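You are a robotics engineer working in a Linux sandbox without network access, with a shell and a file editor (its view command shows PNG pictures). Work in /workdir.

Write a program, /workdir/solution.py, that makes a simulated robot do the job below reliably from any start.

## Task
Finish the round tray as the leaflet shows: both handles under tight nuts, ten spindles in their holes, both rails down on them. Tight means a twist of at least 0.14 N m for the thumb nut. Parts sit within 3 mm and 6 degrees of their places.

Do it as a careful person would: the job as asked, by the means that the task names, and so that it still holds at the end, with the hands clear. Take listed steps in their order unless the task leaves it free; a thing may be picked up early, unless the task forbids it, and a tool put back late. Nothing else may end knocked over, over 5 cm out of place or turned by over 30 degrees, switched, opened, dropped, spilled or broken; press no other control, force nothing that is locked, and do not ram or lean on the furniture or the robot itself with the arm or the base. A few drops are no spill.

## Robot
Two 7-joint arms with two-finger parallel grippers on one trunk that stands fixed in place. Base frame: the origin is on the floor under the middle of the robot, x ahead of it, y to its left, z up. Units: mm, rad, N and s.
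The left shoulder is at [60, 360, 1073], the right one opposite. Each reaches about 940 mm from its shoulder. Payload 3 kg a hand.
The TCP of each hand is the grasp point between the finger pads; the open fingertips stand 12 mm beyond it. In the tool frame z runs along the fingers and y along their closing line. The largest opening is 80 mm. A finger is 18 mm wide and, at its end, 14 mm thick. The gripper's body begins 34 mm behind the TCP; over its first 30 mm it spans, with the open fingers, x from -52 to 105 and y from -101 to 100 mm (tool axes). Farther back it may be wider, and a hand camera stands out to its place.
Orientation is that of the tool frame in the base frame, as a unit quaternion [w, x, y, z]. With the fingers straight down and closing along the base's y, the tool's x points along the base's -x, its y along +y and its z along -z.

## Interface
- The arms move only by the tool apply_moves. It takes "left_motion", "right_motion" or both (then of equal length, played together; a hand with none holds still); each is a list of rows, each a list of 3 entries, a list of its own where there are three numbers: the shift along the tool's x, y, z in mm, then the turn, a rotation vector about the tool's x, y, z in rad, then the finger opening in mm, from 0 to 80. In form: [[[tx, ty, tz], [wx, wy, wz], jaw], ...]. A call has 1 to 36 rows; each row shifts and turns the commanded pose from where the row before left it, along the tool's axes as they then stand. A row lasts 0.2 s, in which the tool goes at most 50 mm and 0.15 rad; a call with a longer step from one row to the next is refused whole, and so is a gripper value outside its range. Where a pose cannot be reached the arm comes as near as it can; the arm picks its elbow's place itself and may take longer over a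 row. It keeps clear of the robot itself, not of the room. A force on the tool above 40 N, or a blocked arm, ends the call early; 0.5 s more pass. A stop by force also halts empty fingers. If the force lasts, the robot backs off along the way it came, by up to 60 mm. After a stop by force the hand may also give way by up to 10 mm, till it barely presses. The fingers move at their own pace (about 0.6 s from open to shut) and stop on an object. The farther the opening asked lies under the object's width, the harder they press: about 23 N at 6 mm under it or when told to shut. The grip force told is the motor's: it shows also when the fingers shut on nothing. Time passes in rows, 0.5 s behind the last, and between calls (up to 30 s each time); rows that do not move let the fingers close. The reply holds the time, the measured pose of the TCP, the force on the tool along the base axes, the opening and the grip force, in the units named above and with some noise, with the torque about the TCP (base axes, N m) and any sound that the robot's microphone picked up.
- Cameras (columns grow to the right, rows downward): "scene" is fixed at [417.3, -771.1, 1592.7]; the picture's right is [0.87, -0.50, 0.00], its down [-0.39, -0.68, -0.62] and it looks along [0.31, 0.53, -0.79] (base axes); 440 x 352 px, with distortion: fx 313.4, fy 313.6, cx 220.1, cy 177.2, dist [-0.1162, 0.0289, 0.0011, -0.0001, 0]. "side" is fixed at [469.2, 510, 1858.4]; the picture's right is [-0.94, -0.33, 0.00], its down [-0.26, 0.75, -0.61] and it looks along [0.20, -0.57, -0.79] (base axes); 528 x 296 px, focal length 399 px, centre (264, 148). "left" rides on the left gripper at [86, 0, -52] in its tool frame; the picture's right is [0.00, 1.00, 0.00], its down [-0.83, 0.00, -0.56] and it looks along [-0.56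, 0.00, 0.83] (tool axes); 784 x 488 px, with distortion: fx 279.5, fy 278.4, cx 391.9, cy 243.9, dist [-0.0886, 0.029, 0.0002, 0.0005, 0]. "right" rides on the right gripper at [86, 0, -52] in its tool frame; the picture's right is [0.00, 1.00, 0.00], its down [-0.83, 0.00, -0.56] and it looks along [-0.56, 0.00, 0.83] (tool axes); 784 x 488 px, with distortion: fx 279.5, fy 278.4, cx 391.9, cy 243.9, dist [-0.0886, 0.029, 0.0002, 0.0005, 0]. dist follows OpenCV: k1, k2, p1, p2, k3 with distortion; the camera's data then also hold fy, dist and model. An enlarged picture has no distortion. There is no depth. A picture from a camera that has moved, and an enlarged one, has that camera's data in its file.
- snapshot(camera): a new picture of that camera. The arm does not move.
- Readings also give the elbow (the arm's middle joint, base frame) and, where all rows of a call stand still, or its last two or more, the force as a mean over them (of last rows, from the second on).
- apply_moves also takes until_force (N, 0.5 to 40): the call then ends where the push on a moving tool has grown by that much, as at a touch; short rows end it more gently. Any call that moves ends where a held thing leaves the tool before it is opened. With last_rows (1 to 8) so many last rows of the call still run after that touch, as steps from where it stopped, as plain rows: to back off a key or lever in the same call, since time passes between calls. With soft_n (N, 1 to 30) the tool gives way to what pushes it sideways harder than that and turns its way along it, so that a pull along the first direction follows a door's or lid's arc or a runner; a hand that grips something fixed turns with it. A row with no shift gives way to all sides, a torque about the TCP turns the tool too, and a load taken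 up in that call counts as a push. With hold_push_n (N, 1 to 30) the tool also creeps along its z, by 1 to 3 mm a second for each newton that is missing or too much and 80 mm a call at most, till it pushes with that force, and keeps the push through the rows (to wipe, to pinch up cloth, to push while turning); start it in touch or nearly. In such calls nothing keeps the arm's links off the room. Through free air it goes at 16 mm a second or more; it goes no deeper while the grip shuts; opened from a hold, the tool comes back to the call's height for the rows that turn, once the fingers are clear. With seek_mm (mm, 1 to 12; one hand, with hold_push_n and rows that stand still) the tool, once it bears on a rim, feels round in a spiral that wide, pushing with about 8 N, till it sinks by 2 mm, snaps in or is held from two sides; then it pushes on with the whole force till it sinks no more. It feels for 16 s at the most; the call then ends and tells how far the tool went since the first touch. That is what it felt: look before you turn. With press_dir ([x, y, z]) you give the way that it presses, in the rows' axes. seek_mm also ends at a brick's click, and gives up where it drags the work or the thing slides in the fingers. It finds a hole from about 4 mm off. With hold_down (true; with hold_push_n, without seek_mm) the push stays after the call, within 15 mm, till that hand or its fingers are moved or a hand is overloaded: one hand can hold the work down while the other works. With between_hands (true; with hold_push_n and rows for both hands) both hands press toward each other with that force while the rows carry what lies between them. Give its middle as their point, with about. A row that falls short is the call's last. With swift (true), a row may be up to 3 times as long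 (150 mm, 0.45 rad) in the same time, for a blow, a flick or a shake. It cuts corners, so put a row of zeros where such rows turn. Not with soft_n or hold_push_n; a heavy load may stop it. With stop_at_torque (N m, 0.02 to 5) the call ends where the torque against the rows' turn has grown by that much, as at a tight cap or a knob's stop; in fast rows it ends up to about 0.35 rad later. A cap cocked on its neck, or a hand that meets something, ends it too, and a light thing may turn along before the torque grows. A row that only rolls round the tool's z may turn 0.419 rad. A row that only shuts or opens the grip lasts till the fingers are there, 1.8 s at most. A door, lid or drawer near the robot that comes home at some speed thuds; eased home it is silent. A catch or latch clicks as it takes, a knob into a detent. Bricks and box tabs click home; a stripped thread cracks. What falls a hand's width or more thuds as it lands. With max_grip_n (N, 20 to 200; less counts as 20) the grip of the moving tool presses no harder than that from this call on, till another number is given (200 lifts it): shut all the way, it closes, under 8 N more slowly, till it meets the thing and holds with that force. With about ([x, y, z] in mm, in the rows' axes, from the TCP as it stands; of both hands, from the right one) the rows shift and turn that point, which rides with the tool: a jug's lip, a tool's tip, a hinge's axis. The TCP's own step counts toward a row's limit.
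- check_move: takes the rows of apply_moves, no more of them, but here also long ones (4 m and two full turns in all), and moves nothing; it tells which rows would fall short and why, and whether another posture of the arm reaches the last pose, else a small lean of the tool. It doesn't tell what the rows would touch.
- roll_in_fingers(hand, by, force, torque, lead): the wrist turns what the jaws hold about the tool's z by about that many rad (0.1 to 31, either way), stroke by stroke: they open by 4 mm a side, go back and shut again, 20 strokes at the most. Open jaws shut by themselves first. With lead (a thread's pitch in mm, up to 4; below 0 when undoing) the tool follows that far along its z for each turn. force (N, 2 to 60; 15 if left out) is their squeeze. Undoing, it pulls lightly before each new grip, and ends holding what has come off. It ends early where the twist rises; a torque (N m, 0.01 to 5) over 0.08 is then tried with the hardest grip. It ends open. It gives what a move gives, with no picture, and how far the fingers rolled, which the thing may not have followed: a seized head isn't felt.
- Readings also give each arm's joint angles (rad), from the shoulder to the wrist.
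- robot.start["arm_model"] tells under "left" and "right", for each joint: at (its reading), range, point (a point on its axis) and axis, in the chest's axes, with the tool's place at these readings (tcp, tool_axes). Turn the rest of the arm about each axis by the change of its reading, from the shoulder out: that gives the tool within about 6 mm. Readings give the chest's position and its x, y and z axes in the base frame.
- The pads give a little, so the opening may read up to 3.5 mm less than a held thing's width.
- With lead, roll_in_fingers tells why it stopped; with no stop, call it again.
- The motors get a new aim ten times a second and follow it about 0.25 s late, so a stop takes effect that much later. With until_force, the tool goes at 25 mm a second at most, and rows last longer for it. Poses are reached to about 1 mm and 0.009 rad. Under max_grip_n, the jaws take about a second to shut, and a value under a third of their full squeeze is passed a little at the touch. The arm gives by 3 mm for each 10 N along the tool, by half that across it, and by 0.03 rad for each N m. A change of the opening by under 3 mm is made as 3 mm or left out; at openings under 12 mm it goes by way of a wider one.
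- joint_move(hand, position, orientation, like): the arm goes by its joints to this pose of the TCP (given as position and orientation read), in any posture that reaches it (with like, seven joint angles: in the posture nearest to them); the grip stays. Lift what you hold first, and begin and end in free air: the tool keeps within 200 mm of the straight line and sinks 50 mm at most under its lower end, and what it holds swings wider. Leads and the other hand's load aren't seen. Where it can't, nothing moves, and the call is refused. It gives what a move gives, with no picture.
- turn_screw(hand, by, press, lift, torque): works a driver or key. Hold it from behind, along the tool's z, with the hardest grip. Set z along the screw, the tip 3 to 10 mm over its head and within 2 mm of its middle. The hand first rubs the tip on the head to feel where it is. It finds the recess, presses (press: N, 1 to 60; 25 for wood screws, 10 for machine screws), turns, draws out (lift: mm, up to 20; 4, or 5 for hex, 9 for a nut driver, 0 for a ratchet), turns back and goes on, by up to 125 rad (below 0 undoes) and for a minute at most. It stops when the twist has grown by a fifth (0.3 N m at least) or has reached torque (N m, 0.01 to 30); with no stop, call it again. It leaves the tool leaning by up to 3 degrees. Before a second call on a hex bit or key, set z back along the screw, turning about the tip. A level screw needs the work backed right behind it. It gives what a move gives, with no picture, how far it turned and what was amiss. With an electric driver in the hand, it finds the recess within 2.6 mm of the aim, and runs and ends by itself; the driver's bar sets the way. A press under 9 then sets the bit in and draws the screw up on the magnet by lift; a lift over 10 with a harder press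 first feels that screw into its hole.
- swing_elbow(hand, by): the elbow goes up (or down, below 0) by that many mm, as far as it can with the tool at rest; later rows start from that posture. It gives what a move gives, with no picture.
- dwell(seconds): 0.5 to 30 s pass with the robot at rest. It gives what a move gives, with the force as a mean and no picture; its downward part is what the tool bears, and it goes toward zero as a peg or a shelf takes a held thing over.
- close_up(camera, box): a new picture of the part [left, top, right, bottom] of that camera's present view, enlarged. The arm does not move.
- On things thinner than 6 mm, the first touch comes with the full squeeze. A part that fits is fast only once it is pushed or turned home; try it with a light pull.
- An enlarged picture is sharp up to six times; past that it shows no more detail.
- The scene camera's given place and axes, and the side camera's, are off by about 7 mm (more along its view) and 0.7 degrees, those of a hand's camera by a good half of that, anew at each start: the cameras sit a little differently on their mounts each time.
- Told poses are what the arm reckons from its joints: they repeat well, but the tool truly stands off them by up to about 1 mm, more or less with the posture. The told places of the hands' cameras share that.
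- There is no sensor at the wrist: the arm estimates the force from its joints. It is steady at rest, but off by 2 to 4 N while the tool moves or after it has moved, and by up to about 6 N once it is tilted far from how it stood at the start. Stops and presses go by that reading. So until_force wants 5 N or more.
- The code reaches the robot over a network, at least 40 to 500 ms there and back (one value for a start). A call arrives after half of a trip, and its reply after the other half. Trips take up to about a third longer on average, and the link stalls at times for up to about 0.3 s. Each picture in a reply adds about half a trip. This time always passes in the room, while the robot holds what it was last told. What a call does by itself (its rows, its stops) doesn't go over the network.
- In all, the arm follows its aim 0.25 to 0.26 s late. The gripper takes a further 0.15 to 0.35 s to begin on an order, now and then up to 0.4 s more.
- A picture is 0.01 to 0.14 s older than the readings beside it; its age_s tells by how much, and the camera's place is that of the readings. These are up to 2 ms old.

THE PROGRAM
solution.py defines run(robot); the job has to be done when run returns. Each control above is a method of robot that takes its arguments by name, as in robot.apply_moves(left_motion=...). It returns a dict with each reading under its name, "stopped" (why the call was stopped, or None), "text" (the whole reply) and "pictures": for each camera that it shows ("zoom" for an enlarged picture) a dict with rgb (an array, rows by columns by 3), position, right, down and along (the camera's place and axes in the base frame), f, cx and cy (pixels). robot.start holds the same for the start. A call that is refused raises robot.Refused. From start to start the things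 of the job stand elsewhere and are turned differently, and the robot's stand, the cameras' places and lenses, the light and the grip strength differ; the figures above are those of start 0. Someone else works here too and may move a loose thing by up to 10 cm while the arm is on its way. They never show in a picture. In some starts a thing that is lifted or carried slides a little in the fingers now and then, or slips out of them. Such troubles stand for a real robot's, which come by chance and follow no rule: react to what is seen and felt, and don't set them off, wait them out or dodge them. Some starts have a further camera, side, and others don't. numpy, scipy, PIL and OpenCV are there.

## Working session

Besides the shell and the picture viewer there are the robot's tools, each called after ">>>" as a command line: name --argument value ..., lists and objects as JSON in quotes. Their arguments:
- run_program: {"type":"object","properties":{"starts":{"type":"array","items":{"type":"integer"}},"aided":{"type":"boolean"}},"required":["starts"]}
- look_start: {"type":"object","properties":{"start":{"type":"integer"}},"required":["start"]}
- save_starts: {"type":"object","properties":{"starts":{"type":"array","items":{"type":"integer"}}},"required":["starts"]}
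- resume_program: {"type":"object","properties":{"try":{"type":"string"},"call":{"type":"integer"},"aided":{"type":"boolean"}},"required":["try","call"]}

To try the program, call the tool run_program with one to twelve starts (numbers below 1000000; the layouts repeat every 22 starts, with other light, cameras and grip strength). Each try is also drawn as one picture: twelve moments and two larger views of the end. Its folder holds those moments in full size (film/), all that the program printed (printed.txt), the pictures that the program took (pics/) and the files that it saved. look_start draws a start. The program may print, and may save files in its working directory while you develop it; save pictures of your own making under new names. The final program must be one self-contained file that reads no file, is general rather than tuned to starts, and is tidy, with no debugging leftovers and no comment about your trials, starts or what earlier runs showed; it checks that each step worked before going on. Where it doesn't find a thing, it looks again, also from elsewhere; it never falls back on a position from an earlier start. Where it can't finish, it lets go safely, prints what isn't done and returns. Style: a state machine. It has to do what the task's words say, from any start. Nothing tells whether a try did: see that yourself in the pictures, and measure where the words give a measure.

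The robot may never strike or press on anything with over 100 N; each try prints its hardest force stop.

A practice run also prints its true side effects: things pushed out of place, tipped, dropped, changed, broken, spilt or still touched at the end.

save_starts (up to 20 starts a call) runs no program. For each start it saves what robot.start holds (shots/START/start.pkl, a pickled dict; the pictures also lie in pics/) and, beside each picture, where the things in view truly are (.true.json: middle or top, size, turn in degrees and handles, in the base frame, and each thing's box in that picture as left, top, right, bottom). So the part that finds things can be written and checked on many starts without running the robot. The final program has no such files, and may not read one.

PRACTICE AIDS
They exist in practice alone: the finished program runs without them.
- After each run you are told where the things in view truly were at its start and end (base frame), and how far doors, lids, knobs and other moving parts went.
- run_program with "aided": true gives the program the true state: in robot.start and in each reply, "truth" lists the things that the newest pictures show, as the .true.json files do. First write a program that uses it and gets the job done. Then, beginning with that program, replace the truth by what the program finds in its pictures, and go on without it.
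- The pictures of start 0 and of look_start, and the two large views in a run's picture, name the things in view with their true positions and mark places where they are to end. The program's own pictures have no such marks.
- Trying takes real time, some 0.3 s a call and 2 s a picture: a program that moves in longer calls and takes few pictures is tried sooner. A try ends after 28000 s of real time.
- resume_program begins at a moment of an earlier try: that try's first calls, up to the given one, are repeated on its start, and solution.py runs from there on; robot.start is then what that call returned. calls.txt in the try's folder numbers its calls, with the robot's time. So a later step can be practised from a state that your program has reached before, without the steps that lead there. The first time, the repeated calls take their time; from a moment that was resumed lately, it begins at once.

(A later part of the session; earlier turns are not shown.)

>>> run_program --starts '[29,31,32,33,36,47,48,52]' --aided true

```text
start 29: the program ran to its end; ended at 481 s after 257 calls; force stops 0; side effects: gt rail0 is still touched; picture: runs/043_start29/film.png
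truly, at the start (base frame, mm): rose tray board middle [762.0, -270.0, 747.0], turned -92.0 degrees; spindle middle [867.0, 103.0, 758.0], turned -91.0 degrees; spindle middle [866.0, 38.0, 758.0], turned -91.0 degrees; spindle middle [865.0, -27.0, 758.0], turned -91.0 degrees; spindle middle [812.0, 103.0, 758.0], turned -91.0 degrees; spindle middle [811.0, 38.0, 758.0], turned -91.0 degrees; spindle middle [810.0, -27.0, 758.0], turned -91.0 degrees; spindle middle [757.0, 104.0, 758.0], turned -91.0 degrees; spindle middle [756.0, 39.0, 758.0], turned -91.0 degrees; spindle middle [755.0, -26.0, 758.0], turned -91.0 degrees; spindle middle [702.0, 105.0, 758.0], turned -91.0 degrees; curved rail middle [757.0, -505.0, 736.0], turned 4.0 degrees; bow handle middle [765.0, -612.0, 748.0], turned -86.0 degrees; curved rail middle [761.0, -557.0, 736.0], turned 4.0 degrees; bow handle middle [768.0, -657.0, 748.0], turned -86.0 degrees; thumb nut middle [649.0, 115.0, 739.0], turned -1.0 degrees
truly, at the end (base frame, mm): rose tray board middle [761.0, -269.0, 747.0], turned -93.0 degrees; spindle middle [629.0, -215.0, 777.0], turned 13.0 degrees; spindle middle [618.0, -263.0, 777.0], turned 162.0 degrees; spindle middle [649.0, -356.0, 777.0], turned -108.0 degrees; spindle middle [626.0, -313.0, 777.0], turned 165.0 degrees; spindle middle [706.0, 40.0, 758.0], turned -91.0 degrees; spindle middle [705.0, -25.0, 758.0], turned -91.0 degrees; spindle middle [653.0, 105.0, 758.0], turned -91.0 degrees; spindle middle [655.0, -173.0, 777.0], turned 164.0 degrees; spindle middle [650.0, -24.0, 758.0], turned -91.0 degrees; spindle middle [598.0, 107.0, 758.0], turned -92.0 degrees; curved rail middle [637.0, -265.0, 807.0], turned 89.0 degrees; bow handle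 middle [765.0, -612.0, 748.0], turned -86.0 degrees; curved rail middle [761.0, -557.0, 736.0], turned 4.0 degrees; bow handle middle [768.0, -657.0, 748.0], turned -86.0 degrees; thumb nut middle [549.0, 119.0, 739.0], turned -2.0 degrees

start 31: the program ran to its end; ended at 426 s after 262 calls; force stops 0; side effects: gt rail0 is still touched; picture: runs/043_start31/film.png
truly, at the start (base frame, mm): rose tray board middle [747.0, -255.0, 747.0], turned -91.0 degrees; spindle middle [870.0, 100.0, 758.0], turned -90.0 degrees; spindle middle [870.0, 35.0, 758.0], turned -90.0 degrees; spindle middle [870.0, -30.0, 758.0], turned -90.0 degrees; spindle middle [815.0, 100.0, 758.0], turned -90.0 degrees; spindle middle [815.0, 35.0, 758.0], turned -90.0 degrees; spindle middle [815.0, -30.0, 758.0], turned -90.0 degrees; spindle middle [760.0, 100.0, 758.0], turned -90.0 degrees; spindle middle [760.0, 35.0, 758.0], turned -90.0 degrees; spindle middle [760.0, -30.0, 758.0], turned -90.0 degrees; spindle middle [705.0, 100.0, 758.0], turned -90.0 degrees; curved rail middle [760.0, -493.0, 736.0], turned 6.0 degrees; bow handle middle [772.0, -600.0, 748.0], turned -84.0 degrees; curved rail middle [766.0, -545.0, 736.0], turned 6.0 degrees; bow handle middle [776.0, -645.0, 748.0], turned -84.0 degrees; thumb nut middle [652.0, 110.0, 739.0], turned 0.0 degrees
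truly, at the end (base frame, mm): rose tray board middle [746.0, -252.0, 747.0], turned -92.0 degrees; spindle middle [619.0, -205.0, 782.0], turned 166.0 degrees; spindle middle [602.0, -247.0, 777.0], turned 133.0 degrees; spindle middle [635.0, -343.0, 778.0], turned -107.0 degrees; spindle middle [611.0, -299.0, 778.0], turned -107.0 degrees; spindle middle [704.0, 35.0, 758.0], turned -90.0 degrees; spindle middle [704.0, -29.0, 758.0], turned -90.0 degrees; spindle middle [649.0, 100.0, 758.0], turned -90.0 degrees; spindle middle [870.0, -183.0, 768.0], turned -12.0 degrees; spindle middle [649.0, -29.0, 758.0], turned -90.0 degrees; spindle middle [594.0, 100.0, 758.0], turned -90.0 degrees; curved rail middle [622.0, -255.0, 815.0], turned 90.0 degrees; bow handle middle [772.0, -600.0, 748.0], turned -84.0 degrees; curved rail middle [766.0, -545.0, 736.0], turned 6.0 degrees; bow handle middle [776.0, -645.0, 748.0], turned -84.0 degrees; thumb nut middle [545.0, 112.0, 739.0], turned -1.0 degrees

start 32: the program ran to its end; ended at 440 s after 253 calls; force stops 0; side effects: gt spindle2 on the floor; gt rail0 is still touched; picture: runs/043_start32/film.png
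truly, at the start (base frame, mm): rose tray board middle [768.0, -259.0, 747.0], turned -87.0 degrees; spindle middle [870.0, 100.0, 758.0], turned -90.0 degrees; spindle middle [870.0, 35.0, 758.0], turned -90.0 degrees; spindle middle [870.0, -30.0, 758.0], turned -90.0 degrees; spindle middle [815.0, 100.0, 758.0], turned -90.0 degrees; spindle middle [815.0, 35.0, 758.0], turned -90.0 degrees; spindle middle [815.0, -30.0, 758.0], turned -90.0 degrees; spindle middle [760.0, 100.0, 758.0], turned -90.0 degrees; spindle middle [760.0, 35.0, 758.0], turned -90.0 degrees; spindle middle [760.0, -30.0, 758.0], turned -90.0 degrees; spindle middle [705.0, 100.0, 758.0], turned -90.0 degrees; curved rail middle [756.0, -494.0, 736.0], turned -2.0 degrees; bow handle middle [752.0, -601.0, 748.0], turned -92.0 degrees; curved rail middle [754.0, -546.0, 736.0], turned -2.0 degrees; bow handle middle [750.0, -646.0, 748.0], turned -92.0 degrees; thumb nut middle [652.0, 110.0, 739.0], turned 0.0 degrees
truly, at the end (base frame, mm): rose tray board middle [753.0, -257.0, 747.0], turned -94.0 degrees; spindle middle [626.0, -188.0, 768.0], turned 30.0 degrees; spindle middle [607.0, -221.0, 768.0], turned -71.0 degrees; spindle middle [1135.0, -1036.0, 153.0], turned 173.0 degrees; spindle middle [616.0, -296.0, 777.0], turned -168.0 degrees; spindle middle [706.0, 37.0, 758.0], turned -90.0 degrees; spindle middle [707.0, -28.0, 758.0], turned -90.0 degrees; spindle middle [651.0, 101.0, 758.0], turned -90.0 degrees; spindle middle [913.0, -459.0, 728.0], turned -150.0 degrees; spindle middle [652.0, -28.0, 758.0], turned -90.0 degrees; spindle middle [596.0, 101.0, 758.0], turned -90.0 degrees; curved rail middle [630.0, -277.0, 795.0], turned 105.0 degrees; bow handle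 middle [752.0, -601.0, 748.0], turned -92.0 degrees; curved rail middle [754.0, -546.0, 736.0], turned -2.0 degrees; bow handle middle [750.0, -646.0, 748.0], turned -92.0 degrees; thumb nut middle [547.0, 112.0, 739.0], turned -1.0 degrees

start 33: the program ran to its end; ended at 496 s after 250 calls; force stops 0; side effects: gt spindle2 on the floor; gt spindle1 is still touched; gt rail0 is still touched; picture: runs/043_start33/film.png
truly, at the start (base frame, mm): rose tray board middle [745.0, -261.0, 747.0], turned -93.0 degrees; spindle middle [870.0, 100.0, 758.0], turned -90.0 degrees; spindle middle [870.0, 35.0, 758.0], turned -90.0 degrees; spindle middle [870.0, -30.0, 758.0], turned -90.0 degrees; spindle middle [815.0, 100.0, 758.0], turned -90.0 degrees; spindle middle [815.0, 35.0, 758.0], turned -90.0 degrees; spindle middle [815.0, -30.0, 758.0], turned -90.0 degrees; spindle middle [760.0, 100.0, 758.0], turned -90.0 degrees; spindle middle [760.0, 35.0, 758.0], turned -90.0 degrees; spindle middle [760.0, -30.0, 758.0], turned -90.0 degrees; spindle middle [705.0, 100.0, 758.0], turned -90.0 degrees; curved rail middle [761.0, -493.0, 736.0], turned 1.0 degrees; bow handle middle [763.0, -601.0, 748.0], turned -89.0 degrees; curved rail middle [762.0, -545.0, 736.0], turned 1.0 degrees; bow handle middle [765.0, -646.0, 748.0], turned -89.0 degrees; thumb nut middle [652.0, 110.0, 739.0], turned 0.0 degrees
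truly, at the end (base frame, mm): rose tray board middle [745.0, -261.0, 747.0], turned -93.0 degrees; spindle middle [613.0, -206.0, 777.0], turned 103.0 degrees; spindle middle [601.0, -254.0, 777.0], turned -138.0 degrees; spindle middle [606.0, -277.0, 39.0], turned 134.0 degrees; spindle middle [608.0, -304.0, 777.0], turned 162.0 degrees; spindle middle [709.0, 37.0, 758.0], turned -90.0 degrees; spindle middle [709.0, -28.0, 758.0], turned -90.0 degrees; spindle middle [655.0, 102.0, 758.0], turned -91.0 degrees; spindle middle [640.0, -164.0, 777.0], turned 161.0 degrees; spindle middle [654.0, -27.0, 758.0], turned -90.0 degrees; spindle middle [600.0, 102.0, 758.0], turned -91.0 degrees; curved rail middle [600.0, -228.0, 796.0], turned 101.0 degrees; bow handle middle [763.0, -601.0, 748.0], turned -89.0 degrees; curved rail middle [762.0, -545.0, 736.0], turned 1.0 degrees; bow handle middle [765.0, -646.0, 748.0], turned -89.0 degrees; thumb nut middle [550.0, 114.0, 739.0], turned -1.0 degrees

start 36: the program ran to its end; ended at 530 s after 358 calls; force stops 0; side effects: none; picture: runs/043_start36/film.png
truly, at the start (base frame, mm): rose tray board middle [754.0, -260.0, 747.0], turned -87.0 degrees; spindle middle [872.0, 106.0, 758.0], turned -91.0 degrees; spindle middle [871.0, 41.0, 758.0], turned -91.0 degrees; spindle middle [869.0, -24.0, 758.0], turned -91.0 degrees; spindle middle [817.0, 107.0, 758.0], turned -91.0 degrees; spindle middle [816.0, 42.0, 758.0], turned -91.0 degrees; spindle middle [814.0, -23.0, 758.0], turned -91.0 degrees; spindle middle [762.0, 108.0, 758.0], turned -91.0 degrees; spindle middle [761.0, 43.0, 758.0], turned -91.0 degrees; spindle middle [760.0, -22.0, 758.0], turned -91.0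 degrees; spindle middle [707.0, 109.0, 758.0], turned -91.0 degrees; curved rail middle [758.0, -501.0, 736.0], turned -3.0 degrees; bow handle middle [753.0, -609.0, 748.0], turned -93.0 degrees; curved rail middle [756.0, -553.0, 736.0], turned -3.0 degrees; bow handle middle [751.0, -653.0, 748.0], turned -93.0 degrees; thumb nut middle [654.0, 120.0, 739.0], turned -1.0 degrees
truly, at the end (base frame, mm): rose tray board middle [751.0, -256.0, 747.0], turned -89.0 degrees; spindle middle [616.0, -209.0, 777.0], turned 136.0 degrees; spindle middle [608.0, -258.0, 777.0], turned 149.0 degrees; spindle middle [756.0, -22.0, 758.0], turned -92.0 degrees; spindle middle [706.0, 108.0, 758.0], turned -92.0 degrees; spindle middle [703.0, 44.0, 758.0], turned -92.0 degrees; spindle middle [701.0, -21.0, 758.0], turned -92.0 degrees; spindle middle [651.0, 110.0, 758.0], turned -92.0 degrees; spindle middle [640.0, -166.0, 777.0], turned 154.0 degrees; spindle middle [646.0, -19.0, 758.0], turned -92.0 degrees; spindle middle [596.0, 112.0, 758.0], turned -92.0 degrees; curved rail middle [758.0, -501.0, 736.0], turned -3.0 degrees; bow handle middle [753.0, -609.0, 748.0], turned -93.0 degrees; curved rail middle [756.0, -553.0, 736.0], turned -3.0 degrees; bow handle middle [751.0, -653.0, 748.0], turned -93.0 degrees; thumb nut middle [545.0, 125.0, 739.0], turned -3.0 degrees

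start 47: the program ran to its end; ended at 433 s after 242 calls; force stops 0; side effects: gt spindle2 on the floor; gt rail0 is still touched; picture: runs/043_start47/film.png
truly, at the start (base frame, mm): rose tray board middle [772.0, -266.0, 747.0], turned -93.0 degrees; spindle middle [870.0, 100.0, 758.0], turned -90.0 degrees; spindle middle [870.0, 35.0, 758.0], turned -90.0 degrees; spindle middle [870.0, -30.0, 758.0], turned -90.0 degrees; spindle middle [815.0, 100.0, 758.0], turned -90.0 degrees; spindle middle [815.0, 35.0, 758.0], turned -90.0 degrees; spindle middle [815.0, -30.0, 758.0], turned -90.0 degrees; spindle middle [760.0, 100.0, 758.0], turned -90.0 degrees; spindle middle [760.0, 35.0, 758.0], turned -90.0 degrees; spindle middle [760.0, -30.0, 758.0], turned -90.0 degrees; spindle middle [705.0, 100.0, 758.0], turned -90.0 degrees; curved rail middle [773.0, -496.0, 736.0], turned 2.0 degrees; bow handle middle [777.0, -603.0, 748.0], turned -88.0 degrees; curved rail middle [775.0, -548.0, 736.0], turned 2.0 degrees; bow handle middle [778.0, -648.0, 748.0], turned -88.0 degrees; thumb nut middle [652.0, 110.0, 739.0], turned 0.0 degrees
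truly, at the end (base frame, mm): rose tray board middle [795.0, -287.0, 747.0], turned -78.0 degrees; spindle middle [703.0, -213.0, 768.0], turned 85.0 degrees; spindle middle [588.0, -235.0, 728.0], turned -66.0 degrees; spindle middle [546.0, -390.0, 721.0], turned 117.0 degrees; spindle middle [732.0, -283.0, 768.0], turned 11.0 degrees; spindle middle [709.0, 36.0, 758.0], turned -91.0 degrees; spindle middle [708.0, -29.0, 758.0], turned -91.0 degrees; spindle middle [655.0, 102.0, 758.0], turned -91.0 degrees; spindle middle [833.0, -247.0, 768.0], turned 104.0 degrees; spindle middle [653.0, -28.0, 758.0], turned -91.0 degrees; spindle middle [600.0, 103.0, 758.0], turned -91.0 degrees; curved rail middle [639.0, -243.0, 811.0], turned 85.0 degrees; bow handle middle [777.0, -603.0, 748.0], turned -88.0 degrees; curved rail middle [775.0, -548.0, 736.0], turned 2.0 degrees; bow handle middle [778.0, -648.0, 748.0], turned -88.0 degrees; thumb nut middle [549.0, 114.0, 739.0], turned -2.0 degrees

start 48: the program ran to its end; ended at 579 s after 295 calls; force stops 0; side effects: gt rail0 is still touched; picture: runs/043_start48/film.png
truly, at the start (base frame, mm): rose tray board middle [757.0, -264.0, 747.0], turned -95.0 degrees; spindle middle [870.0, 100.0, 758.0], turned -90.0 degrees; spindle middle [870.0, 35.0, 758.0], turned -90.0 degrees; spindle middle [870.0, -30.0, 758.0], turned -90.0 degrees; spindle middle [815.0, 100.0, 758.0], turned -90.0 degrees; spindle middle [815.0, 35.0, 758.0], turned -90.0 degrees; spindle middle [815.0, -30.0, 758.0], turned -90.0 degrees; spindle middle [760.0, 100.0, 758.0], turned -90.0 degrees; spindle middle [760.0, 35.0, 758.0], turned -90.0 degrees; spindle middle [760.0, -30.0, 758.0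], turned -90.0 degrees; spindle middle [705.0, 100.0, 758.0], turned -90.0 degrees; curved rail middle [765.0, -497.0, 736.0], turned 0.0 degrees; bow handle middle [765.0, -605.0, 748.0], turned -90.0 degrees; curved rail middle [765.0, -549.0, 736.0], turned 0.0 degrees; bow handle middle [765.0, -650.0, 748.0], turned -90.0 degrees; thumb nut middle [652.0, 110.0, 739.0], turned 0.0 degrees
truly, at the end (base frame, mm): rose tray board middle [756.0, -264.0, 747.0], turned -95.0 degrees; spindle middle [627.0, -204.0, 777.0], turned 110.0 degrees; spindle middle [614.0, -252.0, 777.0], turned 161.0 degrees; spindle middle [640.0, -347.0, 777.0], turned 158.0 degrees; spindle middle [618.0, -302.0, 777.0], turned 114.0 degrees; spindle middle [713.0, 31.0, 758.0], turned -108.0 degrees; spindle middle [711.0, -34.0, 758.0], turned -107.0 degrees; spindle middle [660.0, 97.0, 758.0], turned -107.0 degrees; spindle middle [655.0, -163.0, 777.0], turned 159.0 degrees; spindle middle [656.0, -32.0, 758.0], turned -106.0 degrees; spindle middle [605.0, 99.0, 758.0], turned -94.0 degrees; curved rail middle [632.0, -253.0, 807.0], turned 85.0 degrees; bow handle middle [765.0, -605.0, 748.0], turned -90.0 degrees; curved rail middle [765.0, -549.0, 736.0], turned 0.0 degrees; bow handle middle [765.0, -650.0, 748.0], turned -90.0 degrees; thumb nut middle [554.0, 113.0, 739.0], turned -1.0 degrees

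start 52: the program ran to its end; ended at 596 s after 307 calls; force stops 0; side effects: gt rail0 is still touched; picture: runs/043_start52/film.png
truly, at the start (base frame, mm): rose tray board middle [768.0, -271.0, 747.0], turned -92.0 degrees; spindle middle [866.0, 98.0, 758.0], turned -87.0 degrees; spindle middle [869.0, 34.0, 758.0], turned -87.0 degrees; spindle middle [872.0, -31.0, 758.0], turned -87.0 degrees; spindle middle [811.0, 96.0, 758.0], turned -87.0 degrees; spindle middle [814.0, 31.0, 758.0], turned -87.0 degrees; spindle middle [817.0, -34.0, 758.0], turned -87.0 degrees; spindle middle [756.0, 93.0, 758.0], turned -87.0 degrees; spindle middle [759.0, 28.0, 758.0], turned -87.0 degrees; spindle middle [762.0, -37.0, 758.0], turned -87.0 degrees; spindle middle [701.0, 91.0, 758.0], turned -87.0 degrees; curved rail middle [779.0, -500.0, 736.0], turned -1.0 degrees; bow handle middle [777.0, -608.0, 748.0], turned -91.0 degrees; curved rail middle [778.0, -552.0, 736.0], turned -1.0 degrees; bow handle middle [777.0, -653.0, 748.0], turned -91.0 degrees; thumb nut middle [648.0, 98.0, 739.0], turned 3.0 degrees
truly, at the end (base frame, mm): rose tray board middle [768.0, -271.0, 747.0], turned -92.0 degrees; spindle middle [636.0, -217.0, 777.0], turned 133.0 degrees; spindle middle [625.0, -265.0, 777.0], turned 161.0 degrees; spindle middle [655.0, -358.0, 777.0], turned -105.0 degrees; spindle middle [632.0, -315.0, 777.0], turned 173.0 degrees; spindle middle [714.0, 32.0, 758.0], turned -89.0 degrees; spindle middle [715.0, -33.0, 758.0], turned -88.0 degrees; spindle middle [657.0, 95.0, 758.0], turned -89.0 degrees; spindle middle [662.0, -175.0, 777.0], turned 132.0 degrees; spindle middle [661.0, -35.0, 758.0],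 turned -88.0 degrees; spindle middle [602.0, 94.0, 758.0], turned -89.0 degrees; curved rail middle [643.0, -266.0, 803.0], turned 88.0 degrees; bow handle middle [777.0, -608.0, 748.0], turned -91.0 degrees; curved rail middle [778.0, -552.0, 736.0], turned -1.0 degrees; bow handle middle [777.0, -653.0, 748.0], turned -91.0 degrees; thumb nut middle [550.0, 103.0, 739.0], turned 1.0 degrees
```

```bash
cd /workdir; ls runs | tail -30; wc -l dev/src/*.py; cat /tmp/x7.py
```

```text
040_start29
040_start30
040_start31
040_start32
040_start33
040_start34
040_start37
040_start42
041_start29
041_start30
041_start31
041_start32
042_start45
042_start46
042_start47
042_start48
042_start49
042_start50
042_start51
042_start52
042_start53
042_start54
043_start29
043_start31
043_start32
043_start33
043_start36
043_start47
043_start48
043_start52
  112 dev/src/1_geometry.py
  231 dev/src/2_vision.py
  240 dev/src/3_parts.py
  186 dev/src/4_arm.py
  774 dev/src/5_job.py
 1543 total
REC = []
def cycles(job):
    arm = job.arm; last = {}; rd = arm.read; rng = np.random.default_rng(int(abs(job.mount[0]) * 1e6) + 7)
    def read(reply, aim=None): last.update(h='heard' in reply['text'], f=np.array(reply['right_ft_force']), t=np.array(reply['right_ft_torque']), want=aim); rd(reply, aim)
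    arm.read = read; job.seat.filled = False
    def note(): return dict(tool=arm.tool.copy(), w=arm.width, stop=arm.stopped, **last)
    def state():
        v = [job.look()]; job.seat.filled = True; there = job.follow_tray(v); job.seat.filled = False
        sh, T = job.refit(v, RAIL, job.tray @ job.seat.place, (1, 1, 2, .04, .04, .01))
        return sh > .68 and norm((T - job.tray @ job.seat.place)[:3, 3]) < 2.6, T, sh
    good, T, sh = state(); say('FIRST', good, sh)
    later = [(-1.6, -0.4)] * 30 + [(0.3, 1.1)] * 30
    spans = [(-0.4, 0.3)] * 36 + (later if rng.random() < 0.5 else later[::-1])
    for n, span in enumerate(spans if good else []):
        base = job.tray @ job.seat.place @ job.plan.grip.tool; r = dict(n=n, base=base, tray=job.tray, grip=job.plan.grip.tool); REC.append(r)
        arm.move(base, step=1, rest=2, jaw=26); r['a'] = note()
        arm.set_jaw(0); r['g'] = note(); g = arm.tool.copy()
        bad = 'regrip' if not job.holding() or arm.stopped or last['h'] or r['a']['h'] or r['a']['stop'] else ''
        if not bad:
            h = r['h'] = rng.uniform(*span); side = nudge([rng.normal(0, .25), rng.normal(0, .35), 0, 0, 0, rng.normal(0, .003)]); o = offset(base, g)
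            at = base @ nudge(o * (1, 0, 1, 1, 1, 0)) @ side
            arm.move(raised(at, 2.2), step=1.2, rest=1); r['u'] = note()
            arm.move(raised(at, h), step=0.6, rest=2); r['d'] = note()
            bad = 'held' if not job.holding() or arm.stopped or last['h'] or r['u']['h'] or abs(arm.width - r['g']['w']) > 0.25 else ''
        if not bad:
            if h < -0.4: arm.move(arm.tool, rest=1); r['x'] = note()
            arm.set_jaw(26); r['o'] = note()
            bad = 'open' if last['h'] or arm.stopped else ''
        if not bad and n % 6 == 5:
            good, T, sh = state(); r['T'] = T; bad = '' if good else 'seen'
        r['bad'] = bad; pickle.dump(REC, open('rec.pkl', 'wb'))
        if bad: say('BAD', n, bad); job.look(); break
def HOOK(job, state):
    if state is State.CHOOSE and not job.seats[0].done:
        for s in job.seats[:12]: s.done = True
    if state is State.CHECK and job.seat.kind is RAIL: cycles(job); return None
    if _n['calls'] > 330: return None
    return state
```

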